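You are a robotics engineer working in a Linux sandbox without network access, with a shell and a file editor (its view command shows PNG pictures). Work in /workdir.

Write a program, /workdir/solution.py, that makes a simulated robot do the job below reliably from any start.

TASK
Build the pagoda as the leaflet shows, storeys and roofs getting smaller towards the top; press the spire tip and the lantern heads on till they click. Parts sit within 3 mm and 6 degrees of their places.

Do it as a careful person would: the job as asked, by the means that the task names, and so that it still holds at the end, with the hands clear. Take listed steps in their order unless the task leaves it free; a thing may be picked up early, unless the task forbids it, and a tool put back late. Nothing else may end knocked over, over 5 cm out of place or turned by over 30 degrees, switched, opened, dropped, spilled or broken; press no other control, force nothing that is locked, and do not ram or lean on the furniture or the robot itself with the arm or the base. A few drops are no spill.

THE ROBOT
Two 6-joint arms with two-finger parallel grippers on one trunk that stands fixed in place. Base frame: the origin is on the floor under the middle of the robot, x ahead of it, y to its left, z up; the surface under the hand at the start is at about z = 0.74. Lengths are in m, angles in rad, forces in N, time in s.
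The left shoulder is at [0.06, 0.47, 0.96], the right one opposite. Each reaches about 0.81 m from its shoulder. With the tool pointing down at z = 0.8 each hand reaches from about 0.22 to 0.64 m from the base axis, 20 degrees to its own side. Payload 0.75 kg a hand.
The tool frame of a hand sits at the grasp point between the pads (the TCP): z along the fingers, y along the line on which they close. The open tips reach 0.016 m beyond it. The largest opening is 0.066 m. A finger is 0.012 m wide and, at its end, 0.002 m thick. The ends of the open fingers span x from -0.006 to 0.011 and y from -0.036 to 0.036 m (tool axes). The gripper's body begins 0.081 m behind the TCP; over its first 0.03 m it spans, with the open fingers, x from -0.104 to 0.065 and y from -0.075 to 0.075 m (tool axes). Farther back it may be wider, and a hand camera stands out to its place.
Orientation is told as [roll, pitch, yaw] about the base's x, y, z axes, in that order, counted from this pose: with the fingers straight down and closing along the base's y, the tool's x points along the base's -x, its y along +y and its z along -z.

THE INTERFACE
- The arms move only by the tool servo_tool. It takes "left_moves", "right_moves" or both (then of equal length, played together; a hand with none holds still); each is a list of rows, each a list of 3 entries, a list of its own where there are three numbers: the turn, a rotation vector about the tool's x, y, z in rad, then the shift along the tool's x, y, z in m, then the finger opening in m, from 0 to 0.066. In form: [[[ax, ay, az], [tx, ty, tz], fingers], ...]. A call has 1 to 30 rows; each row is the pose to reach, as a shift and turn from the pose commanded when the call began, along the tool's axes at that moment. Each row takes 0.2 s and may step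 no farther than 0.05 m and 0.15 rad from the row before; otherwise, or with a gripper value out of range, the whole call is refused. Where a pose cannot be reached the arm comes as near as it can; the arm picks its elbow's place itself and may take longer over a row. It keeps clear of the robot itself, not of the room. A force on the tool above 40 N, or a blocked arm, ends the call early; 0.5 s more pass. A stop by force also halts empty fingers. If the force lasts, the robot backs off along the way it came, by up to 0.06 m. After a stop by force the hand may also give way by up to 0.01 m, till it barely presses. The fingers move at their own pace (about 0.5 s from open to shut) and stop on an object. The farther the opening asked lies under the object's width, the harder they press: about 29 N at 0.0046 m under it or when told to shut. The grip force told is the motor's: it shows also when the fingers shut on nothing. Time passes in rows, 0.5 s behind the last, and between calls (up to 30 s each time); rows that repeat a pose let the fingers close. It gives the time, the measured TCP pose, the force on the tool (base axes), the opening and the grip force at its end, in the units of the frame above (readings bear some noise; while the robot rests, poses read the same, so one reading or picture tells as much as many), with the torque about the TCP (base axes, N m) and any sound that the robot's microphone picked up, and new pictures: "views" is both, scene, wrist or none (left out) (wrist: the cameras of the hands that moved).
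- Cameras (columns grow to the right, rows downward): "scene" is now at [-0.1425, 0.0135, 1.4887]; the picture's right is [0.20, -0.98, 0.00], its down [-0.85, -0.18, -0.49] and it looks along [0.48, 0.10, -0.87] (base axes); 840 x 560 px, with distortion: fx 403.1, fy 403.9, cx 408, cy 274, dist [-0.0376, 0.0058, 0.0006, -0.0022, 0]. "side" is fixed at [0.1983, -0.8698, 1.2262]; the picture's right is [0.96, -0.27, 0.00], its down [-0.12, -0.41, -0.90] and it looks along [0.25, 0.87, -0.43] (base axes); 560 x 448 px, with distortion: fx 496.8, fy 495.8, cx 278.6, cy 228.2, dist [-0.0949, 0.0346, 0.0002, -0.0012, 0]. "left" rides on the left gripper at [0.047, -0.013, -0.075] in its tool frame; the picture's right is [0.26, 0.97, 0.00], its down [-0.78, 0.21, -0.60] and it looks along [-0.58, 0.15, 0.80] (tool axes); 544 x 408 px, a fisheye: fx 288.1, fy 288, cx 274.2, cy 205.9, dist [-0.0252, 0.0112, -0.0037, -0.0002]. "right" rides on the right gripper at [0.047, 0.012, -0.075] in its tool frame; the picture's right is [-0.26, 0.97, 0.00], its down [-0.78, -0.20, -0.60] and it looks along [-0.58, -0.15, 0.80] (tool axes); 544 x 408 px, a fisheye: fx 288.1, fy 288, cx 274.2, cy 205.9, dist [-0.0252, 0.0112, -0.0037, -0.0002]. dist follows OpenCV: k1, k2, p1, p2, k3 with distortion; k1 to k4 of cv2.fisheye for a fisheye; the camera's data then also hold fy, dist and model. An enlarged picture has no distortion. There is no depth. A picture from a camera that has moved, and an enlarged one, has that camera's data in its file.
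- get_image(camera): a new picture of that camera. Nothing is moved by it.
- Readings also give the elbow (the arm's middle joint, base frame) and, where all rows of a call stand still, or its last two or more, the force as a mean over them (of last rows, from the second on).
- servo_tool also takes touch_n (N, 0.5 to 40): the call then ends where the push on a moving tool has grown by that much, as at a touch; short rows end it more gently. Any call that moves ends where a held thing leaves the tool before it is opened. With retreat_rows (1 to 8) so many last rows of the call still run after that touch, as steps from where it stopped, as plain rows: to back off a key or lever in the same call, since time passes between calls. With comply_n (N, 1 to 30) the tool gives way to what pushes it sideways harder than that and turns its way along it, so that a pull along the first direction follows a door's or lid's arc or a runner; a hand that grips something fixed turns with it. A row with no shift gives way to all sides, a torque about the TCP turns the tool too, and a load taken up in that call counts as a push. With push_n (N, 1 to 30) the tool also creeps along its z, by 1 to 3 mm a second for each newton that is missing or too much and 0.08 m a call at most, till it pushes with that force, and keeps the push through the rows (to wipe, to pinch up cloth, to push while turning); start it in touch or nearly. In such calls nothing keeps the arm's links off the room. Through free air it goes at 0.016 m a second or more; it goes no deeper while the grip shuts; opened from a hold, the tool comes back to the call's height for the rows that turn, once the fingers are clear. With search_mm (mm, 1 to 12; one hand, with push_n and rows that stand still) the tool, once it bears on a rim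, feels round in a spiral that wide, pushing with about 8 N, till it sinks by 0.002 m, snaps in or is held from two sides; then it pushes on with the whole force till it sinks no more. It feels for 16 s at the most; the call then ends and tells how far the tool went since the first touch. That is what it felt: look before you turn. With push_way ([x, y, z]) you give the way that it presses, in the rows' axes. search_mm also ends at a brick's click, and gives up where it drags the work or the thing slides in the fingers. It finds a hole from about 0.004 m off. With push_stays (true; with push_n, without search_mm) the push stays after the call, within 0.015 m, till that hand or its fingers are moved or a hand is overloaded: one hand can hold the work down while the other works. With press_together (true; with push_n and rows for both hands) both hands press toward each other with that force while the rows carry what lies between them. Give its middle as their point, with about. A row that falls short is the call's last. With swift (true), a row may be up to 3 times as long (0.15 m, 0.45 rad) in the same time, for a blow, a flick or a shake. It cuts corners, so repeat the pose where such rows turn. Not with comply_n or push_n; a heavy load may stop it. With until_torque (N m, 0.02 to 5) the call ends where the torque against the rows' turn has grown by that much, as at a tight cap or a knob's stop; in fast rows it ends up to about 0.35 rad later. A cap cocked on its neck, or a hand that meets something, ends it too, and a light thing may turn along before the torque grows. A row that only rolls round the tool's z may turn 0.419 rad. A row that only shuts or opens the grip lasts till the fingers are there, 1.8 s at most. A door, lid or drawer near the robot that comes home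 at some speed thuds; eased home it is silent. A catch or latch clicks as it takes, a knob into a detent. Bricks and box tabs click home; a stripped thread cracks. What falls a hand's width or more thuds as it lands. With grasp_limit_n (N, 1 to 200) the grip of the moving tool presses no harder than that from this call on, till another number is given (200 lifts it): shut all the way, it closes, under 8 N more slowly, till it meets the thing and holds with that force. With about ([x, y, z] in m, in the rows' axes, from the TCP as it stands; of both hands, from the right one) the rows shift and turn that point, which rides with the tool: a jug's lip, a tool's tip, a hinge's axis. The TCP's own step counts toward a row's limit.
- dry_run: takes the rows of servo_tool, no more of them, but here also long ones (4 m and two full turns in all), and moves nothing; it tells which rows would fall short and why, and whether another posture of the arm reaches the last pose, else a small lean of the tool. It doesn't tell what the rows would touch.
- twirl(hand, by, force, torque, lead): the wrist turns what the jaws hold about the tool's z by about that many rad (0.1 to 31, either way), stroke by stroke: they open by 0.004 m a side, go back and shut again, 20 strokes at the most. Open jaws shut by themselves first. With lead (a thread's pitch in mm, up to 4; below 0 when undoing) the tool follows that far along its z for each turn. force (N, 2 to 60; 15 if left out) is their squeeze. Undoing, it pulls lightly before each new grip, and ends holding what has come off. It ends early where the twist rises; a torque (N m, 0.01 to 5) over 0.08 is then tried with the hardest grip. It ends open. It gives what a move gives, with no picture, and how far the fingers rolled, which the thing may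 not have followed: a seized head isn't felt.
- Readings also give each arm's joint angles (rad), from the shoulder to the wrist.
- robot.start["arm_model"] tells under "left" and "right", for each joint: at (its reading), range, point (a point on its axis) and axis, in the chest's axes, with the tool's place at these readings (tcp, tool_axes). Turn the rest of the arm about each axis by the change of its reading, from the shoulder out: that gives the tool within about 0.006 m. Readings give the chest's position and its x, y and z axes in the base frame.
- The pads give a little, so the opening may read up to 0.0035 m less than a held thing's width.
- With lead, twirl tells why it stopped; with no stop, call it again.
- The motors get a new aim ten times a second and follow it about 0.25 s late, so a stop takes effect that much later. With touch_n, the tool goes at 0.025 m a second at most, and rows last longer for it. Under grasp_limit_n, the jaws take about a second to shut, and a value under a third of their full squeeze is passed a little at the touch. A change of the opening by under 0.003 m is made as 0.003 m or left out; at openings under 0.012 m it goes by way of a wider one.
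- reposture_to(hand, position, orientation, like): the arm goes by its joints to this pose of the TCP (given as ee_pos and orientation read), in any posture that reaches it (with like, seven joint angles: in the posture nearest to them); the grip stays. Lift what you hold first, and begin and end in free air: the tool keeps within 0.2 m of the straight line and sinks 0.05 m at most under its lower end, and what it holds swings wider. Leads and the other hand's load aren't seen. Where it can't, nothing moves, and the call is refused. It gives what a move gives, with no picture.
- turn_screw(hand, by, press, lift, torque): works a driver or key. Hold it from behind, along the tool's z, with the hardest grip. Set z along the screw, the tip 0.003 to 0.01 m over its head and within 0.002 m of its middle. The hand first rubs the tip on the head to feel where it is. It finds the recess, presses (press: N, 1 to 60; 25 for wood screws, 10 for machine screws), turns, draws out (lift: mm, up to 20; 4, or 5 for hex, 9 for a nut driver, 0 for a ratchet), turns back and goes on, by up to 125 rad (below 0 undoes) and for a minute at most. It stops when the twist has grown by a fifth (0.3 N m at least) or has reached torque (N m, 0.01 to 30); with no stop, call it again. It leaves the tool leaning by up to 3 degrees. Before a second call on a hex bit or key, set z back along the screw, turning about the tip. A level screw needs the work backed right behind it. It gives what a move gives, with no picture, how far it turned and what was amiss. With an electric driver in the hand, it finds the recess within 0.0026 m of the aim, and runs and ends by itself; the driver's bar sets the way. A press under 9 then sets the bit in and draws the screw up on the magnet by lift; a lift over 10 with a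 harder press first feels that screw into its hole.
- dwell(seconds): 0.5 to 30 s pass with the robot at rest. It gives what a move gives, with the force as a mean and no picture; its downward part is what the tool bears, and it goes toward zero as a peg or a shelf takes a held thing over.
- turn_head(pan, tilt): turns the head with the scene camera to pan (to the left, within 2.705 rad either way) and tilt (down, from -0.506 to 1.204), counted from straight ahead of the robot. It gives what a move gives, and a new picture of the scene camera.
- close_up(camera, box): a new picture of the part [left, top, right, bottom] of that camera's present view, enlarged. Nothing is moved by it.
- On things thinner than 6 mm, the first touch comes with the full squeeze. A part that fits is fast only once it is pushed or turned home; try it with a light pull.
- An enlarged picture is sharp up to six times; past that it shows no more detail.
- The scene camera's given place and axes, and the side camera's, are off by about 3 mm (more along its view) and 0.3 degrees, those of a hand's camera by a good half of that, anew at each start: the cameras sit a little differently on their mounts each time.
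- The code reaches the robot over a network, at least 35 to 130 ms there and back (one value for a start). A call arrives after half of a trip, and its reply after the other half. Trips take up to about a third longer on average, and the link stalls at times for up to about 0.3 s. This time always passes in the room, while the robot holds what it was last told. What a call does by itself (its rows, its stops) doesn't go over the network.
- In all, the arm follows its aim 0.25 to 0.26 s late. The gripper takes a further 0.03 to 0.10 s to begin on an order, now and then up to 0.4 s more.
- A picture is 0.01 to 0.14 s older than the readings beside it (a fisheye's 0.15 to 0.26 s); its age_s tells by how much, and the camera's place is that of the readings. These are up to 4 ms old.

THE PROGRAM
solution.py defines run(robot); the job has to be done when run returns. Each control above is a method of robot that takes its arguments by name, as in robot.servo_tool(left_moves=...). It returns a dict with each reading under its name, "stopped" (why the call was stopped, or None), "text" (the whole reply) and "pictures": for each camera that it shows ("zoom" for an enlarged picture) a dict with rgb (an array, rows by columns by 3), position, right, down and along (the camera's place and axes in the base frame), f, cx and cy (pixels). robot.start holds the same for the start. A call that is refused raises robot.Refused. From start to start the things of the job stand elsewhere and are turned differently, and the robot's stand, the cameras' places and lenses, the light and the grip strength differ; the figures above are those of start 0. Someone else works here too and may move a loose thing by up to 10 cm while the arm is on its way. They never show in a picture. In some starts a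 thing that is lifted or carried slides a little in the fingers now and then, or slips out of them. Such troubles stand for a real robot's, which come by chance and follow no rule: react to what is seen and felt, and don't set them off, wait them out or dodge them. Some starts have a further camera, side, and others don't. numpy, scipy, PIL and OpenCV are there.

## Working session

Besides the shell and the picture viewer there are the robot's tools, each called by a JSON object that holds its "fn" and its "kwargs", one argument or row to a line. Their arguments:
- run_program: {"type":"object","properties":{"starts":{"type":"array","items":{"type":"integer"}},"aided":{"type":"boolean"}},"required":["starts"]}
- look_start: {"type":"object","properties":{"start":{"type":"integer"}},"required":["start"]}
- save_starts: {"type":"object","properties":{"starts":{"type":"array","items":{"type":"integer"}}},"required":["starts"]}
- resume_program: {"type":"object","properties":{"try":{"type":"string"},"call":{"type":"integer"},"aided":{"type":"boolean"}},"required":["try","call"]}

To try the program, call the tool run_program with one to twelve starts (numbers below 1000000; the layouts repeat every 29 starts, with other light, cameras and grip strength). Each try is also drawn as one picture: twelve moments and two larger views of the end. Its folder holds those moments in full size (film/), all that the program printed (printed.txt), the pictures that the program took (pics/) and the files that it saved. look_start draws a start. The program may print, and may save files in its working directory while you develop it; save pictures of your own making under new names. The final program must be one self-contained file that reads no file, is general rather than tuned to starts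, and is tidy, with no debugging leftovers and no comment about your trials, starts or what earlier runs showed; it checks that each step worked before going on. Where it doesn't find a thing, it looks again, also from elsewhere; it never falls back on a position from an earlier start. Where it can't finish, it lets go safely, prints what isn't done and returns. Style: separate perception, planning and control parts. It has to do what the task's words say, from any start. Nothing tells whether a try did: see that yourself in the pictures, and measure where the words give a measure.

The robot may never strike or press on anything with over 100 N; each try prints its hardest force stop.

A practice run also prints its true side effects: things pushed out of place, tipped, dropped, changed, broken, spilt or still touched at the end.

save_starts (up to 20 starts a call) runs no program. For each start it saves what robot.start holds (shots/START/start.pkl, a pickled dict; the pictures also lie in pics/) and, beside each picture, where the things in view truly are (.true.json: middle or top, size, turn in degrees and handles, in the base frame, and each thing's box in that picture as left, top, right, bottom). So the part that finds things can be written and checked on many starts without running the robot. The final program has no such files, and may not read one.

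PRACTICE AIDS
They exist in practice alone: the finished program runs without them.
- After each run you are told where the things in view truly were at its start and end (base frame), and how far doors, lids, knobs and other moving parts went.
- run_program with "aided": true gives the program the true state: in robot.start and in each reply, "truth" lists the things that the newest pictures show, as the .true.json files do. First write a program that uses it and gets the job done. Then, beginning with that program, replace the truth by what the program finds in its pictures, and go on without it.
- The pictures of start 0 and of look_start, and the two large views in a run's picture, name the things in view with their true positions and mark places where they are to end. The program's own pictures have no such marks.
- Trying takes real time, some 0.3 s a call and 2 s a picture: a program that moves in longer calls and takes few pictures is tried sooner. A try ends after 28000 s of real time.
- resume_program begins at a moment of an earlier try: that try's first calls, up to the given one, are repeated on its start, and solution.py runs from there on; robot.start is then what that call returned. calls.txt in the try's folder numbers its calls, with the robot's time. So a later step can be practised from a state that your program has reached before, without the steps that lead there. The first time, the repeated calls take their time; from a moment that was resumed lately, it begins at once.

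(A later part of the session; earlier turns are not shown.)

```bash
cd /workdir; cat src/s5_control.py; cat dev/debug.py
```

```text
# ======================================================================================================
# Control
# ======================================================================================================

# How far each joint stays behind its aim after turning forwards, and backwards; refined while the arm works.
USUAL_LAG = np.array([[-5, 7, 4, -3, -3, -4], [5, 35, 14, 3, 2, 4]]) * 1e-3
STICKING = np.array([1.5, 1.0, 2.0, 3.0, 2.5, 4.0]) * 1e-3
RUN_UPS = np.array(list(itertools.product((-1, 1), repeat=6))) * np.array([8, 12, 10, 16, 18, 16]) * 1e-3
JOINT_STIFFNESS = np.array([70.0, 265.0, 227.0, 45.0, 65.0, 20.0])
# Forces: a touch, one that sets a part square, the most that a grip holds against, the most that is used.
TOUCH, SQUARING, SLIPPING, HARDEST = 5.5, 14.0, 12.5, 33.0


class Trouble(Exception):
    """Something isn't as believed. The cure is to back off and look again."""


def read_pose(reply, side):
    pose = shift(*reply[f"{side}_ee_pos"])
    pose[:3, :3] = Rotation.from_euler("xyz", reply[f"{side}_orientation"]).as_matrix()
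    return pose @ TOOL_DOWN


class Arm:
    """Moves one arm. Its joints stick, so each is aimed beyond its goal by the lag it has in that direction."""

    def __init__(self, rig, side):
        self.rig, self.side, self.world = rig, side, rig.world
        self.aim, self.grip = self.reading, 0.066
        self.lags, self.backwards = USUAL_LAG.copy(), np.zeros(6, int)

    @property
    def reading(self):
        return self.world.belief.readings[self.side]

    @property
    def tool(self):
        return self.world.pose(f"{self.side} hand")

    @property
    def force(self):
        """How hard the tool presses down; about 2 N of it are the joints' friction."""
        return self.rig.forces[self.side][2]

    @property
    def lag(self):
        return self.lags[self.backwards, range(6)]

    def reading_for(self, tool):
        belief = self.world.belief
        return inverse(self.side, tool @ invert(belief.local[f"{self.side} hand"])) - belief.offsets[self.side]

    def jacobian(self, point):
        return arm_jacobian(self.side, self.reading + self.world.belief.offsets[self.side], spot(self.tool, point))

    def error(self, goal, point):
        """The way from the tool to a goal, for a point on the tool, in the base's axes."""
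        return np.r_[spot(goal, point) - spot(self.tool, point), untwist(goal @ invert(self.tool))[3:]]

    def send(self, aims, grips=(), rests=2):
        """Plays joint aims, then finger openings, then rows at rest."""
        aims = list(densify(self.side, [self.aim, *aims], 0.035, 0.12)[1:])
        rows = [(aim, self.grip) for aim in aims] + [((aims or [self.aim])[-1], grip) for grip in grips]
        rows += rows[-1:] * rests
        for first in range(0, len(rows), 24):
            chunk, origin = rows[first:first + 24], invert(forward(self.side, self.aim))
            steps = [untwist(origin @ forward(self.side, aim)).tolist() for aim, _ in chunk]
            moves = [[step[3:], step[:3], float(grip)] for step, (_, grip) in zip(steps, chunk)]
            reply = self.rig.call("servo_tool", views="none", **{f"{self.side}_moves": moves})
            self.aim, self.grip = chunk[-1]
            self.heed(reply)

    def set_aim(self, aim):
        """A short move by the joints, which is more exact than rows are."""
        pose = forward(self.side, aim) @ TOOL_DOWN
        reply = self.rig.call("reposture_to", hand=self.side, position=pose[:3, 3].tolist(),
                              orientation=Rotation.from_matrix(pose[:3, :3]).as_euler("xyz").tolist(),
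                              like=self.rig.joint_angles[self.side])
        self.aim = aim
        self.heed(reply)

    def heed(self, reply):
        """A stop is trouble, unless it only tells that empty fingers have come off something they pressed on."""
        reason = reply["stopped"] or "out of reach" * ("out of reach" in reply["text"])
        if reason:
            self.aim = self.reading
            if self.world.held(self.side) or "left the tool" not in reason:
                raise Trouble(f"the {self.side} arm was stopped: {reason}")

    def aims_along(self, path):
        """Aims that lead through joint readings; a joint that turns back first takes up its slack."""
        aims, before, moved = [], self.reading, np.zeros(6, bool)
        for goal in path:
            moving = abs(goal - before) > STICKING
            self.backwards = np.where(moving, goal < before, self.backwards)
            if not aims:
                aims.append(self.aim + 0.8 * moving * (before - self.lag - self.aim))
            before, moved = np.where(moving, goal, before), moved | moving
            aims.append(np.where(moved, before - self.lag, self.aim))
        return aims

    def travel(self, goal):
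        """Goes to joint angles by a way that is clear."""
        way = transit(self.world, self.side, goal, self.grip)
        if way is None:
            raise Trouble(f"the {self.side} arm has no clear way")
        self.send(self.aims_along(self.reading_for(forward(self.side, densify(self.side, way, 0.03, 0.1)[1:]))))

    def line(self, *goals, stride=0.008):
        """Goes in straight lines."""
        poses = [self.tool]
        for goal in goals:
            start = poses[-1]
            way = untwist(invert(start) @ goal)
            count = int(max(norm(way[:3]) / stride, norm(way[3:]) / 0.05)) + 1
            poses += [start @ twist(way * (k + 1) / count) for k in range(count)]
        self.send(self.aims_along(self.reading_for(np.array(poses[1:]))))

    def fingers(self, *openings):
        self.send([], openings, rests=1)

    def step(self, goal, learning=0.0):
        """A short move to joint readings; in free air it can teach the lags."""
        moving = abs(goal - self.reading) > STICKING
        self.set_aim(self.aims_along([goal])[-1])
        self.lags[self.backwards, range(6)] += learning * moving * (self.reading - goal)
        self.lags = np.clip(self.lags, USUAL_LAG - 0.025, USUAL_LAG + 0.025)

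    def approach(self, goal, point, onward, leeway):
        """Brings a point on the tool to its goal, ready to go on in the direction onward.

        Joints that slide come to rest more evenly than joints that are nudged, so each trial takes a run-up.
        The first stops short, as the lags aren't known yet. A tool that has overshot isn't drawn back.
        """
        target, short = (self.reading_for(shift(*-way * onward) @ goal) for way in (0, 0.003))
        astray = norm(RUN_UPS @ self.jacobian(point)[:3].T - 0.009 * onward, axis=1)
        run_up = RUN_UPS[np.argmin(astray + 1.3 * np.maximum(0, np.sign(RUN_UPS) * (short - target)).sum(1))]
        self.step(short - run_up, 0.5)
        self.step(short, 0.9)
        for trial in range(6):
            if trial or norm(np.cross(self.error(goal, point)[:3], onward)) > 1.5 * leeway[0]:
                self.step(target - run_up, 0.5)
            self.step(target, 0.5)
            error = self.error(goal, point)
            if (abs(error) < leeway * (1 + 0.25 * trial)).all() or error[:3] @ onward < -0.002:
                break

    def bear_down(self, goal, point, force):
        """Adds this much downward force at a point on the tool, while the wrist steers that point over its goal."""
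        reach, aside = self.jacobian(point)[:3], self.error(goal, point)[:2]
        aim = self.aim - force * reach[2] / JOINT_STIFFNESS
        aim[3:5] += np.linalg.lstsq(reach[:2, 3:5], aside * min(0.6, 2 * MM / norm(aside)), rcond=0.1)[0]
        self.set_aim(aim)

    def lower(self, goal, point, firm, stride=0.004):
        """Goes down to the goal in short steps, or until something bears a firm push. Tells how far above it ends."""
        height, stuck = -self.error(goal, point)[2], 0
        while height > 1.2 * MM and stuck < 7 and self.force < firm + (0 if stuck else 4):
            if self.force > TOUCH:
                self.bear_down(goal, point, 2.5)
            else:
                self.step(self.reading_for(raised(goal, max(height - stride, 0) - stuck * MM)))
            before, height = height, -self.error(goal, point)[2]
            stuck = stuck + 1 if before - height < MM else 0
        return height

    def press(self, goal, point, most):
        """Pushes down towards the goal, harder and harder until it clicks, then on to set the part square.

        The push grows only while the point is over its goal. It ends if the point slips aside or sinks too deep.
        """
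        held_firm, nearest = 0, np.inf
        for _ in range(40):
            error, clicked = self.error(goal, point), self.rig.task in self.rig.clicked
            aside, firm = norm(error[:2]), self.force > (SQUARING if clicked else most)
            held_firm, nearest = held_firm + firm, min(nearest, aside)
            if held_firm > 2 or aside > nearest + 0.005 or error[2] > 0.003 * clicked:
                break
            self.bear_down(goal, point, 0.0 if firm or aside > 1.2 * MM else 3.0)
        for _ in range(8):
            if self.force > 1.5 * TOUCH:
                self.bear_down(goal, point, -min(0.4 * self.force, 7.0))

    def relax(self):
        """Takes the load off the joints without moving."""
        self.set_aim(self.reading - self.lags.mean(0))


class Rig:
    """The robot, with the world as its readings and pictures tell it. A click counts for the part named by task."""

    def __init__(self, robot):
        self.robot, start = robot, robot.start
        self.joint_angles, self.forces = {}, {}
        self.task, self.clicked, self.thudded = None, set(), False
        self.world = World({side: (read_pose(start, side), given_pose(start["pictures"][side])) for side in SIDES})
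        self.take(start)
        self.arms = {side: Arm(self, side) for side in SIDES}
        self.views = {side: View(side, start["pictures"][side]) for side in SIDES}

    def take(self, reply):
        for side in SIDES:
            if f"{side}_ee_pos" in reply:
                self.world.read_arm(side, inverse(side, read_pose(reply, side)), reply[f"{side}_grip_width"])
                self.joint_angles[side] = list(reply[f"{side}_joint angles"])
                self.forces[side] = reply[f"{side}_ft_force"]
        heard = reply["text"].partition("heard:")[2].partition("\n")[0]
        if "click" in heard or "snap" in heard:
            self.clicked.add(self.task)
        self.thudded |= "thud" in heard
        return reply

    def call(self, control, **arguments):
        try:
            return self.take(getattr(self.robot, control)(**arguments))
        except self.robot.Refused as refusal:
            raise Trouble(f"{control} was refused: {refusal}") from refusal

    def picture(self, camera):
        self.views[camera] = View(camera, self.call("get_image", camera=camera)["pictures"][camera])
        return self.views[camera]

    def close_up(self, camera, points, columns=1, rows=1):
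        """An enlarged picture, in so many tiles, of the part of a camera's view that holds these points."""
        wide = self.views[camera]
        pixels = np.clip(wide.pixels(apply(invert(self.world.pose(camera)), points)), 0, wide.size)
        low, high, count = pixels.min(0), pixels.max(0), np.array([columns, rows])
        aspect = np.array([1.0, 2 / 3 if camera == "scene" else 1.0])
        size = np.minimum(aspect * max(100, (((high - low) / count + 12) / aspect).max()), wide.size)
        tiles = []
        for index in itertools.product(range(columns), range(rows)):
            corner = np.clip(low + (high - low) * (np.array(index) + 0.5) / count - size / 2, 0, wide.size - size)
            box = [int(value) for value in np.r_[corner, corner + size]]
            tiles.append(self.call("close_up", camera=camera, box=box)["pictures"]["zoom"])
        return View(camera, mosaic(tiles))




# ---------------- dev hooks ----------------
import pickle, time, os, traceback, copy
np.seterr(all='ignore'); np.set_printoptions(precision=2,suppress=True,linewidth=200)
LOG=open('log.txt','w'); T0=time.time(); N=[0]; LOOK=[0]; TRUTH=[None]; CALLS=[]; MATCH={}; NOBS=[0]
def log(*a):
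    LOG.write(f'[{N[0]:4d} {time.time()-T0:5.0f}] '+' '.join(str(x) for x in a)+'\n'); LOG.flush()
_print=print
def print(*a): log('PRINT',*a); _print(*a)
def wrap(cls,name):
    def deco(f):
        old=getattr(cls,name); setattr(cls,name,lambda self,*a,**k:f(old,self,*a,**k))
    return deco
TN={'pagoda base':'base','stone stairs':'stairs','spire':'spire','spire ring':'ring'}
for i,o in enumerate('first second third fourth fifth'.split()): TN[o+' storey']=f'storey {i+1}'; TN[o+' roof']=f'roof {i+1}'
@wrap(Rig,'call')
def _(old,s,control,**k):
    N[0]+=1; t=time.time(); r=old(s,control,**k)
    if r.get('truth'): TRUTH[0]=r['truth']
    if control in('servo_tool','reposture_to'):
        side=k.get('hand') or ('left' if 'left_moves' in k else 'right')
        CALLS.append(dict(n=N[0],side=side,rows=len(k.get(side+'_moves',[])),q=s.world.belief.readings[side].copy(),F=r[side+'_ft_force'],Fm=r.get(side+'_mean force'),w=r[side+'_grip_width'],t=r['time'],dt=time.time()-t))
        s.reply=r
    extra=[l for l in r['text'].split('\n') if not l.startswith(('time','left_','right_','chest','head pan','left joints','right joints','truth')) and len(l)<400 and control in('servo_tool','reposture_to') and l.strip()]
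    if r['stopped'] or extra: log('REPLY',r['stopped'],extra)
    return r
@wrap(Arm,'send')
def _(old,s,*a,**k):
    try: old(s,*a,**k)
    finally: CALLS[-1].update(aim=s.aim.copy(),back=s.backwards.copy())
@wrap(Arm,'set_aim')
def _(old,s,*a,**k):
    try: old(s,*a,**k)
    finally: CALLS[-1].update(aim=s.aim.copy(),back=s.backwards.copy())
def overlay(w,view,scale):
    im=cv2.resize(view.rgb.clip(0,255).astype(np.uint8),None,fx=scale,fy=scale,interpolation=cv2.INTER_CUBIC)
    for n in sorted(w.things):
        for p in (w.outline(view,n).pixels+.5)*scale-.5: cv2.circle(im,tuple(int(x*16) for x in p),14,(0,255,255) if MATCH.get(n) else (255,0,255),-1,cv2.LINE_AA,4)
    return im
@wrap(World,'observe')
def _(old,s,view,name,*a,**k):
    NOBS[0]+=1
    before=s.belief.relative(view.camera,name)[0]; m=old(s,view,name,*a,**k); MATCH[name]=m
    if m: m.moved=norm(spot(m.pose,kind_of(name).shape.centre)-spot(before,kind_of(name).shape.centre))*1e3
    return m
def snapshot(w): return copy.deepcopy((w.belief.__dict__,w.things,w.table,w.opening,w.last_seen_from))
@wrap(World,'update')
def _(old,s,view,*a,**k):
    MATCH.clear(); NOBS[0]=0; LOOK[0]+=1; pre=snapshot(s); t=time.process_time(); r=old(s,view,*a,**k)
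    log(f'  look{LOOK[0]} {view.camera} f{view.focal[0]:.0f} {time.process_time()-t:.1f}s x{NOBS[0]//max(1,len(MATCH))}:',', '.join(f'{n} {m.support:.2f}/{m.count}/{m.moved:.1f}/s{m.surprise:.0f}' if m else n+' NO' for n,m in MATCH.items()),'MISSING' if r[1] else '',r[1] or '')
    v=copy.copy(view); v._grain={}; v.image=v.glare=None; v.rgb=cv2.imencode('.png',view.rgb.clip(0,255).round().astype(np.uint8))[1]
    pickle.dump(dict(view=v.__dict__,pre=pre,post=snapshot(s),truth=TRUTH[0],n=N[0],args=(a,k)),open(f'look{LOOK[0]}.pkl','wb'))
    return r
def truth_error(w,name):
    c=spot(w.pose(name),kind_of(name).shape.centre); ts=[t for t in TRUTH[0] or () if TN.get(t['name'])==(name if not name.startswith('ring') else 'ring')]
    if not ts: return None
    t=min(ts,key=lambda t:norm(c-t['centre'])); M=w.pose(name); f=kind_of(name).folds
    return short(np.r_[(c-t['centre'])*1e3,0 if f==ROUND else (np.degrees(np.arctan2(M[1,0],M[0,0]))-t['yaw']+180/f)%(360/f)-180/f]),t['tilt']
def desc(h):
    T=h.pose@h.grip; return f'{h.side} {(T[:3,3]*1e3).round()} lean{np.degrees(np.arccos(np.clip(-T[2,2],-1,1))):.0f} o{h.opening*1e3:.0f} q{inverse(h.side,T)}'
def dump_state(s):
    pickle.dump((snapshot(s.world),{h:(a.aim,a.grip,a.lags,a.backwards) for h,a in s.arms.items()},{c:dict(v.__dict__,rgb=None,image=None,glare=None,_grain={}) for c,v in s.rig.views.items()},(s.failures,s.rig.clicked,s.waiting,s.checked,s.tried)),open(f'state{N[0]}.pkl','wb'))
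@wrap(Builder,'press_home')
def _(old,s,step):
    log('PRESS',step.part); dump_state(s); old(s,step)
@wrap(Builder,'search')
def _(old,s,step):
    log('SEARCH',step.part); dump_state(s); old(s,step)
@wrap(Builder,'judge')
def _(old,s,step):
    log('  seat',step.part,short(untwist(invert(seat_pose(s.world,step))@s.world.pose(step.part))[:3]*1e3),'tilt %.1f'%np.degrees(np.arccos(min(1,s.world.pose(step.part)[2,2]))),'truth err',truth_error(s.world,step.part))
    old(s,step)
for nm in ('pick','put_down','mount'):
    def f(old,s,x,hold,*a,nm=nm):
        name=getattr(x,'part',x); log(nm.upper(),name,desc(hold),*['skew %.0f'%(v/DEG) for v in a if v]); dump_state(s)
        old(s,x,hold,*a)
    wrap(Builder,nm)(f)
U=np.array([1e3]*3+[1/DEG]*3)
def short(v,d=1): return '['+' '.join(f'{x:.{d}f}' for x in v)+']'
@wrap(Arm,'approach')
def _(old,s,goal,point,*a):
    tr=[]; st=s.step
    def step(*a): st(*a); tr.append(s.error(goal,point)*U)
    s.step=step
    try: old(s,goal,point,*a)
    finally: del s.step; log('  approach up',*[short(t[:3]) for t in tr if abs(t[2])<4.5],'n',len(tr),'tilt',short(tr[-1][3:]) if tr else '')
@wrap(Arm,'lower')
def _(old,s,goal,point,*a,**k):
    tr=[]; st=s.set_aim
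    def step(*a): st(*a); tr.append(short(s.error(goal,point)[:3]*1e3)+str(round(s.rig.reply[s.side+'_ft_force'][2])))
    s.set_aim=step
    try: h=old(s,goal,point,*a,**k)
    finally: del s.set_aim; log('  lower',*tr,'tilt',short((s.error(goal,point)*U)[3:]))
    return h
@wrap(World,'grasp')
def _(old,s,side,name,grip):
    g=s.pose(name)@grip; T=s.pose(side+' hand'); log('  grasp w%.1f'%((s.opening[side]-kind_of(name).width)*1e3),short(untwist(invert(g@shift(*PINCH))@T@shift(*PINCH))*U)); old(s,side,name,grip)
@wrap(Arm,'press')
def _(old,s,goal,point,*b):
    tr=[]; st=s.set_aim
    def send(*a,**k): st(*a,**k); tr.append(short(-s.error(goal,point)[:3]*1e3)+str(round(s.force))+'*'*(s.rig.task in s.rig.clicked))
    s.set_aim=send
    try: old(s,goal,point,*b)
    finally: del s.set_aim; log('  press w%.1f'%(s.world.opening[s.side]*1e3),*tr)
@wrap(Builder,'survey')
def _(old,s,*a,**k):
    t=time.process_time(); old(s,*a,**k); log('SURVEY missing',[n for n in EVERYTHING if n not in s.world.things],f'{time.process_time()-t:.0f}s')
RECOVERS=[0]
@wrap(Builder,'recover')
def _(old,s,*a,**k):
    RECOVERS[0]+=1; log('RECOVER'); dump_state(s)
    if RECOVERS[0]>MAX_RECOVER: raise SystemError('too many recoveries')
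    old(s,*a,**k)
def restore(b,path):
    snap,arms,views,*more=pickle.load(open(path,'rb')); w=b.world
    if more: b.failures,b.rig.clicked,b.waiting,b.checked,b.tried=(*more[0],set())[:5]
    w.belief.__dict__,w.things,w.table,op,w.last_seen_from=snap
    b.rig.take(b.rig.robot.start)
    for h,a in b.arms.items(): a.aim,a.grip,a.lags,a.backwards=arms[h]
    for c,d in views.items(): v=View.__new__(View); v.__dict__=d; v.glare=np.zeros((4,4),np.uint8); b.rig.views[c]=v
def run(robot):
    try:
        if RESUME: robot.start['pictures']=pickle.load(open('/workdir/shots/0/start.pkl','rb'))['pictures']
        b=Builder(robot)
        if RESUME: restore(b,RESUME); b.begin=lambda:None; N[0]=int(RESUME.split('state')[-1][:-4])
        if SKIP: b.steps=[x for x in b.steps if not x.part.startswith(SKIP)]
        if STOP_AT: b.steps=b.steps[:[s.part for s in b.steps].index(STOP_AT)+1]
        globals().get('SETUP',lambda b:0)(b)
        b.build(); b.finish()
    except BaseException: print(traceback.format_exc()[-900:])
    pickle.dump(CALLS,open('calls.pkl','wb')); print(f'calls {N[0]} looks {LOOK[0]} real {time.time()-T0:.0f}s cpu {time.process_time():.0f}s')
```

```bash
cd /workdir; cat src/s0_geometry.py src/s1_models.py
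```

```text
"""Builds the model pagoda with two arms, guided by the head camera and the hand cameras.

The file has six parts: geometry, models of the kit and the robot, perception, planning, control, the job.
Lengths are in metres, except in the models, which are drawn in millimetres.
"""
import contextlib
import itertools
from dataclasses import dataclass, field

import cv2
import numpy as np
from scipy.spatial import ConvexHull
from scipy.spatial.transform import Rotation

# ======================================================================================================
# Geometry
# ======================================================================================================

MM = 1e-3
DEG = np.pi / 180
UP = np.array([0.0, 0.0, 1.0])
SIDES = ("left", "right")
SHOULDER = {"left": np.array([0.06, 0.47, 0.96]), "right": np.array([0.06, -0.47, 0.96])}
UPPER_ARM, FOREARM, HAND, CRANK = 0.30594, 0.3, 0.1997, 0.1974
JOINT_LOW = np.array([-3.05, -1.815, 0.035, -3.05, -1.83, -3.05])
JOINT_HIGH = np.array([3.05, 1.222, 3.107, 3.05, 2.2, 3.05])
TOOL_DOWN = np.diag([-1.0, 1.0, -1.0, 1.0])
norm = np.linalg.norm


def shift(x=0.0, y=0.0, z=0.0):
    pose = np.eye(4)
    pose[:3, 3] = x, y, z
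    return pose


def spin(axis, angle):
    """Rotation about axis 0, 1 or 2; an array of angles gives an array of poses."""
    pose = np.zeros(np.shape(angle) + (4, 4)) + np.eye(4)
    i, j = (axis + 1) % 3, (axis + 2) % 3
    pose[..., i, i] = pose[..., j, j] = np.cos(angle)
    pose[..., j, i], pose[..., i, j] = np.sin(angle), -np.sin(angle)
    return pose


def invert(pose):
    return np.linalg.inv(pose)


def apply(pose, points):
    return points @ np.swapaxes(pose[..., :3, :3], -1, -2) + pose[..., None, :3, 3]


def spot(pose, point):
    return pose[..., :3, :3] @ point + pose[..., :3, 3]


def twist(step):
    """The pose for a shift and a rotation vector."""
    pose = shift(*step[:3])
    pose[:3, :3] = cv2.Rodrigues(np.array(step[3:], float))[0]
    return pose


def untwist(pose):
    return np.r_[pose[:3, 3], Rotation.from_matrix(pose[:3, :3]).as_rotvec()]


def adjoint(pose):
    """Carries small steps from the axes of a pose to the axes it is given in."""
    carry = np.zeros((6, 6))
    carry[:3, :3] = carry[3:, 3:] = pose[:3, :3]
    carry[:3, 3:] = np.cross(pose[:3, 3], pose[:3, :3], axisb=0, axisc=0)
    return carry


def spread(x, y, z, roll, pitch, yaw):
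    """Covariance of a pose from standard deviations in millimetres and degrees."""
    return np.diag(np.r_[np.array([x, y, z]) * MM, np.array([roll, pitch, yaw]) * DEG] ** 2)


def links(side, q):
    """The frames behind the six joints, and the tool's."""
    waist = shift(*SHOULDER[side]) @ spin(2, q[..., 0])
    upper = waist @ spin(1, q[..., 1] + CRANK)
    elbow = upper @ shift(z=UPPER_ARM) @ spin(1, q[..., 2] - CRANK)
    roll = elbow @ spin(2, q[..., 3])
    pitch = roll @ shift(z=FOREARM) @ spin(1, q[..., 4])
    wrist = pitch @ spin(2, q[..., 5])
    return waist, upper, elbow, roll, pitch, wrist, wrist @ shift(z=HAND)


def forward(side, q):
    return links(side, q)[-1]


def inverse(side, tool):
    """Joint angles for tool poses, with elbow up and wrist bent forwards; the arm stretches if it must."""
    wrist = tool[..., :3, 3] - HAND * tool[..., :3, 2] - SHOULDER[side]
    cosine = ((wrist ** 2).sum(-1) - UPPER_ARM ** 2 - FOREARM ** 2) / (2 * UPPER_ARM * FOREARM)
    bend = np.arccos(np.clip(cosine, -1, 1))
    waist = np.arctan2(wrist[..., 1], wrist[..., 0])
    lean = (np.arctan2(norm(wrist[..., :2], axis=-1), wrist[..., 2])
            - np.arctan2(FOREARM * np.sin(bend), UPPER_ARM + FOREARM * np.cos(bend)))
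    rest = spin(1, -lean - bend) @ spin(2, -waist) @ tool
    return np.stack([waist, lean - CRANK, bend + CRANK, np.arctan2(rest[..., 1, 2], rest[..., 0, 2]),
                     np.arccos(np.clip(rest[..., 2, 2], -1, 1)),
                     np.arctan2(rest[..., 2, 1], -rest[..., 2, 0])], -1)


def arm_jacobian(side, q, point=None):
    """Motion of a point on the tool (the TCP if none is given) per joint, in the base's axes."""
    *frames, tool = links(side, q)
    axes = np.array([frame[:3, k] for frame, k in zip(frames, (2, 1, 1, 2, 1, 2))])
    levers = (tool[:3, 3] if point is None else point) - np.array([frame[:3, 3] for frame in frames])
    return np.hstack([np.cross(axes, levers), axes]).T


# ======================================================================================================
# Models of the kit and the robot (drawn in millimetres)
# ======================================================================================================

def rectangle(width, depth, z, y=0.0, x=0.0):
    return np.array([[x + a * width / 2, y + b * depth / 2, z] for a, b in ((-1, -1), (1, -1), (1, 1), (-1, 1))])


class Shape:
    """A rigid thing: samples of its edges, cones that give outlines, and convex solids that fill it."""

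    def __init__(self):
        self.points, self.tangents, self.corners = np.zeros((3, 0, 3))
        self.cones, self.solids, self.pieces = [], [], []

    def _add(self, points, tangents):
        self.points = np.vstack([self.points, points * MM])
        self.tangents = np.vstack([self.tangents, np.broadcast_to(tangents, points.shape)])

    def line(self, a, b, count=None):
        a, b = np.array(a, float), np.array(b, float)
        count = count or int(np.clip(1.3 * np.sqrt(norm(b - a)), 2, 24))
        share = 0.05 + 0.9 * (np.arange(count)[:, None] + 0.5) / count
        self._add(a + share * (b - a), (b - a) / norm(b - a))

    def loop(self, corners):
        for a, b in zip(corners, np.roll(corners, -1, 0)):
            self.line(a, b)

    def circle(self, radius, z, x=0.0, y=0.0):
        angle = np.linspace(0, 2 * np.pi, int(10 + 2 * radius), endpoint=False)
        cos, sin = np.cos(angle), np.sin(angle)
        self._add(np.c_[x + radius * cos, y + radius * sin, z + 0 * cos], np.c_[-sin, cos, 0 * cos])
        return self

    def solid(self, *corners):
        corners = np.vstack(corners) * MM
        self.solids.append(np.unique(ConvexHull(corners).equations.round(7), axis=0))
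        self.pieces.append(corners)
        self.corners = np.vstack(self.pieces)
        return self

    def block(self, low, high):
        self.loop(low)
        self.loop(high)
        for a, b in zip(low, high):
            self.line(a, b)
        return self.solid(low, high)

    def lathe(self, *profile, rims=None, x=0.0, y=0.0):
        """A turned body from (radius, height) pairs; rims lists the pairs that are sharp edges."""
        angle = np.arange(16) * np.pi / 8
        for index, (radius, z) in enumerate(profile):
            if rims is None or index in rims:
                self.circle(radius, z, x, y)
        for low, high in zip(profile, profile[1:]):
            self.cones.append(np.r_[low, high, x, y] * MM)
            self.solid(*[np.c_[x + 0.99 * r * np.cos(angle), y + 0.99 * r * np.sin(angle), z + 0 * angle]
                         for r, z in (low, high)])
        return self

    def peg(self, z, y=0.0):
        low, neck, top = (rectangle(w, w, z + h, y) for w, h in ((23.7, 0), (23.7, 7.5), (21.3, 10)))
        self.block(low, neck).loop(top)
        return self.solid(neck, top)

    @property
    def centre(self):
        return (self.corners.min(0) + self.corners.max(0)) / 2

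    @property
    def radius(self):
        return norm(self.corners - self.centre, axis=1).max()

    def outline(self, eye):
        """Edge samples and their directions, with the outlines of round faces as seen from the eye."""
        points, tangents = [self.points], [self.tangents]
        for r0, z0, r1, z1, x, y in self.cones:
            cosine = (r0 + (r1 - r0) / (z1 - z0) * (eye[2] - z0)) / (norm(eye[:2] - [x, y]) + 1e-9)
            count = int(2 + (z1 - z0) / 0.0025)
            share = (np.arange(count)[:, None] + 0.5) / count
            for sign in (-1, 1) if abs(cosine) < 1 else ():
                angle = np.arctan2(eye[1] - y, eye[0] - x) + sign * np.arccos(cosine)
                a, b = (np.array([x + r * np.cos(angle), y + r * np.sin(angle), z]) for r, z in ((r0, z0), (r1, z1)))
                points.append(a + share * (b - a))
                tangents.append(np.tile((b - a) / norm(b - a), (count, 1)))
        return np.vstack(points), np.vstack(tangents)

    def hides(self, eye, points, grow=-0.1 * MM):
        """Which points lie behind this shape, seen from the eye."""
        hidden = np.zeros(len(points), bool)
        for planes in self.solids:
            near = planes[:, :3] @ eye + planes[:, 3] - grow
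            far = points @ planes[:, :3].T + planes[:, 3] - grow
            crossing = near / (near - far + 1e-12)
            enter = np.where(near > 0, np.where(far > 0, 2, crossing), 0).max(1)
            leave = np.where((near <= 0) & (far > 0), crossing, 1).min(1)
            hidden |= enter < leave
        return hidden

    def distance(self, points):
        """A lower bound on the distance of points from this shape; below zero inside it."""
        return np.min([(points @ planes[:, :3].T + planes[:, 3]).max(-1) for planes in self.solids], 0)


def base_shape():
    shape = Shape().block(rectangle(166, 176, 4), rectangle(166, 176, 14))
    shape.solid(rectangle(170, 180, 0), rectangle(170, 180, 4)).loop(rectangle(170, 180, 4))
    shape.block(rectangle(84, 84, 14, 25), rectangle(84, 84, 30, 25)).peg(30, 25)
    shape.loop(rectangle(32.8, 24.8, 14, -30.5))
    for x in (-62, 62):
        shape.circle(6.4, 14, x, -68)
    return shape


def stairs_shape():
    shape = Shape()
    shape.loop(rectangle(32, 24, 0))
    for sign in (-1, 1):
        top = np.array([[16, -12, 21], [16, 12, 31], [12, 12, 31], [12, -12, 21]]) * [sign, 1, 1]
        shape.solid(top, top * [1, 1, 0]).loop(top)
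        for corner in top[:2]:
            shape.line(corner, corner * [1, 1, 0])
    for step in range(4):
        y, z = 6 * step - 12, 14 + 4 * step
        shape.line([-12, y, z], [12, y, z])
        shape.line([-12, y + 6, z], [12, y + 6, z])
        shape.solid(*[rectangle(24, 12 - y, height, (12 + y) / 2) for height in (0, z)])
    return shape


def storey_shape(width):
    shape = Shape().block(rectangle(width, width, 0), rectangle(width, width, 24))
    for z in (0, 24):
        shape.loop(rectangle(24.7, 24.7, z))
    for quarter in spin(2, np.arange(4) * np.pi / 2):
        for a, b in ((0.19, 0.43), (-0.19, -0.43)):
            window = [[x * width, -width / 2, z] for x, z in ((a, 3.3), (b, 3.3), (b, 19.3), (a, 19.3))]
            for corner, following in zip(window, np.roll(window, -1, 0)):
                shape.line(spot(quarter, corner), spot(quarter, following), 3)
    return shape


def roof_shape(width, top):
    shape, along = Shape(), np.linspace(-1, 1, 11)
    eave = np.c_[along * width / 2, np.full(11, -width / 2), 12 + 4.2 * abs(along) ** 3]
    for edge in apply(spin(2, np.arange(4) * np.pi / 2), eave):
        for a, b in zip(edge, edge[1:]):
            shape.line(a, b, 2)
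    shape.solid(rectangle(width - 1, width - 1, 8), rectangle(width - 1, width - 1, 11.5), rectangle(23, 23, 21.5))
    shape.solid(rectangle(23.7, 23.7, 0), rectangle(23.7, 23.7, 8))
    if top:
        shape.lathe((11.9, 22), (11.9, 38)).circle(4.3, 38)
        return shape
    return shape.peg(22)


def tray_shape(length, width, holders=()):
    shape = Shape().solid(rectangle(length, width, 0), rectangle(length, width, 6))
    for inset, z in ((0, 0), (0, 9.6), (7, 9.6), (7, 6)):
        shape.loop(rectangle(length - inset, width - inset, z))
    for sign in (-1, 1):
        shape.solid(*[rectangle(length, 3.5, z, y=sign * (width - 3.5) / 2) for z in (6, 9.6)])
        shape.solid(*[rectangle(3.5, width, z, x=sign * (length - 3.5) / 2) for z in (6, 9.6)])
    for x, y, radius, bore, top in holders:
        shape.lathe((radius, 6), (radius, top), x=x, y=y).circle(bore, top, x, y)
    return shape


def leaflet_shape():
    shape = Shape()
    face = np.array([[x, y, z] for x, z, side in ((-74, 3, 1), (74, 260, -1)) for y in (-210 * side, 210 * side)])
    shape.loop(face)
    return shape.solid(face, face * [1, 1, 0])


def finger_point(sign, opening, x, z, outward=0.0):
    return [x, sign * (opening / MM / 2 - 0.16 + 0.096 * (16 - z) + outward), z]


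def hand_shape(opening):
    """The gripper in the tool's axes. Only the fingers have edges: they calibrate the hand camera."""
    shape = Shape()
    for sign in (-1, 1):
        toe, heel, back, front, toe_out, heel_out, back_out, front_out, eye, eye_back, eye_front = (
            finger_point(sign, opening, *where) for where in (
                (9.1, 15.5), (-0.8, 15.5), (-24, -50), (20, -40), (9.1, 15.5, 1.6), (-0.8, 15.5, 1.6),
                (-24, -50, 22), (20, -40, 20.7), (2.55, -3.6), (-15.8, -55), (13.1, -42)))
        for a, b in ((toe, heel), (heel, back), (toe, front), (toe_out, front_out), (eye, eye_back),
                     (eye, eye_front)):
            shape.line(a, b)
        shape.solid(toe, heel, back, front, toe_out, heel_out, back_out, front_out)
        shape.solid(*[finger_point(sign, opening, x, z, outward) for outward in (0, 22) for x, z in (
            (20, -41), (29, -50), (30, -58), (22, -82), (-18, -82), (-26, -55))])
    shape.solid(rectangle(60, 150, -82), rectangle(70, 150, -115))
    shape.solid(rectangle(50, 46, -83, x=-80), rectangle(90, 46, -150, x=-60))
    return shape.solid(rectangle(60, 50, -115), rectangle(60, 50, -220))


def hand_probes(opening):
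    """Balls (x, y, z, radius) that cover the gripper, with a safety margin that grows away from the tips."""
    balls = []
    for sign, z in itertools.product((-1, 1), (15.5, 11, 6, 0, -8, -18, -30, -42, -55, -70)):
        rise = 15.5 - max(z, -50)
        for x in np.linspace(-0.8 - 0.355 * rise, 9.1 + 0.2 * rise + 7 * (z < -45), 3):
            balls += [finger_point(sign, opening, x, z, outward) + [0.05 * rise]
                      for outward in (0, min(1.6 + 0.35 * rise, 22))]
    balls += [[x, y, -98, 22] for x in (-17, 17) for y in (-60, -30, 0, 30, 60)]
    balls += [[53, y, -83, 19] for y in (-10, 10)] + [[-80, 0, -108, 36], [-55, 0, -128, 32]]
    balls += [[0, 0, z, 42] for z in (-135, -170, -205)]
    return np.array(balls) * MM


def grips(heights, depth, quarter=0):
    """Tool poses on a part: all leans about the closing line, camera to either side, at several heights."""
    return np.array([spin(2, quarter * np.pi / 2) @ shift(z=height * MM) @ spin(1, lean * DEG) @ TOOL_DOWN
                     @ shift(-3.6 * MM, 0, (depth - 15.5) * MM)
                     for height in heights for lean in range(-165, 181, 15)])


def resting(shape, *attitudes):
    """Poses in which the shape lies on the plane z = 0, with its centre over the origin."""
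    return [shift(*-spot(pose, shape.centre)[:2], -apply(pose, shape.corners)[:, 2].min()) @ pose
            for pose in attitudes]


@dataclass(eq=False)
class Kind:
    """A type of thing. Its first `usual` rests are those it is normally found in; it is pressed on at `knob`."""
    shape: Shape
    colours: tuple
    folds: int = 1
    width: float = 0.0
    grips: np.ndarray = None
    attitudes: tuple = (np.eye(4),)
    usual: int = 1
    wobble: float = 0.2
    knob: float = 0.0
    rests: list = field(init=False)
    turns: np.ndarray = field(init=False)

    def __post_init__(self):
        self.rests = resting(self.shape, *self.attitudes)
        self.turns = spin(2, np.arange(self.folds) * 2 * np.pi / self.folds)

    def headings(self, rest):
        """The turns about the upright, in even steps, that make a difference to a thing in this rest."""
        return spin(2, np.arange(ROUND // self.folds if abs(rest[2, 2]) > 0.99 else ROUND) * 2 * np.pi / ROUND)

    def looseness(self, rest, slide):
        """Covariance of a thing at rest whose place along the floor is known to so many millimetres."""
        carry = adjoint(invert(rest))
        return carry @ spread(slide, slide, 0.2 + 0.7 * self.wobble, self.wobble, self.wobble, 5) @ carry.T


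ROUND = 24
HOLDERS = ((-115, -35, 12, 6.8, 15), (-115, 20, 12, 6.8, 15), (30, -90, 10, 4.9, 20))
UPRIGHT, LYING, UPSIDE_DOWN = spin(1, np.array([0, 90, 180]) * DEG)
KINDS = {
    "base": Kind(base_shape(), ("grass", "stone")),
    "leaflet": Kind(leaflet_shape(), ("paper",)),
    "roof tray": Kind(tray_shape(340, 270), ("tray",), 2),
    "parts tray": Kind(tray_shape(320, 260, HOLDERS), ("tray",)),
    "stairs": Kind(stairs_shape(), ("stone",), 1, 0.032,
                   np.vstack([grips((19, 21), 3.5, 1), grips((19, 21), 3.5, 3)])),
    "post": Kind(Shape().lathe((6, 0), (6, 30)).lathe((3.5, 30), (3.5, 37.2), (2.5, 39), rims=(0, 2)),
                 ("stone",), ROUND, 0.012, np.vstack([grips((24,), 5), grips((23,), 2.5)]), (UPRIGHT, LYING)),
    "head": Kind(Shape().lathe((10.5, 0), (10.5, 10.7), rims=(0,)).circle(10.77, 4.9).circle(10.77, 9)
                 .lathe((12.7, 10.7), (12.7, 11.9), (2.9, 19), (2, 23)), ("stone", "gold"), ROUND, 0.025,
                 grips((8, 10, 12), 5), (UPRIGHT, spin(1, 78 * DEG), spin(1, 134 * DEG)), knob=19),
    "spire": Kind(Shape().lathe((2.8, 0), (3.95, 1.8), (3.95, 60.2), (2.8, 62), rims=(0, 3)), ("gold",), ROUND,
                  0.0079, np.vstack([grips((28, 50), 6), grips((36,), 2.5)]), (UPRIGHT, LYING), wobble=1.5),
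    "ring": Kind(Shape().lathe((11.4, 0), (11.4, 12)).circle(4.4, 0).circle(4.4, 12).circle(11.4, 5).circle(11.4, 7),
                 ("gold",), ROUND, 0.0228, grips((6.3, 8, 9.5), 3.5), (UPRIGHT, LYING)),
    "tip": Kind(Shape().lathe((8.9, 0), (8.9, 13.3), (3.4, 20.5), (0.8, 26.7), rims=(0, 1, 3)).circle(4, 0),
                ("gold",), ROUND, 0.0178, grips((8, 10), 4), (LYING, UPRIGHT), 2, knob=20.5),
}
for level in range(5):
    KINDS[f"storey {level + 1}"] = Kind(storey_shape(56 - 5 * level), ("red",), 4, (56 - 5 * level) * MM,
                                        grips((13,), 6), (UPRIGHT, LYING, UPSIDE_DOWN))
    KINDS[f"roof {level + 1}"] = Kind(roof_shape(112 - 10 * level, level == 4), ("slate",), 4, 0.0237,
                                      grips((31.5,), 6) if level == 4 else grips((27.5, 29, 30.5), 3.5), wobble=2.5)
```

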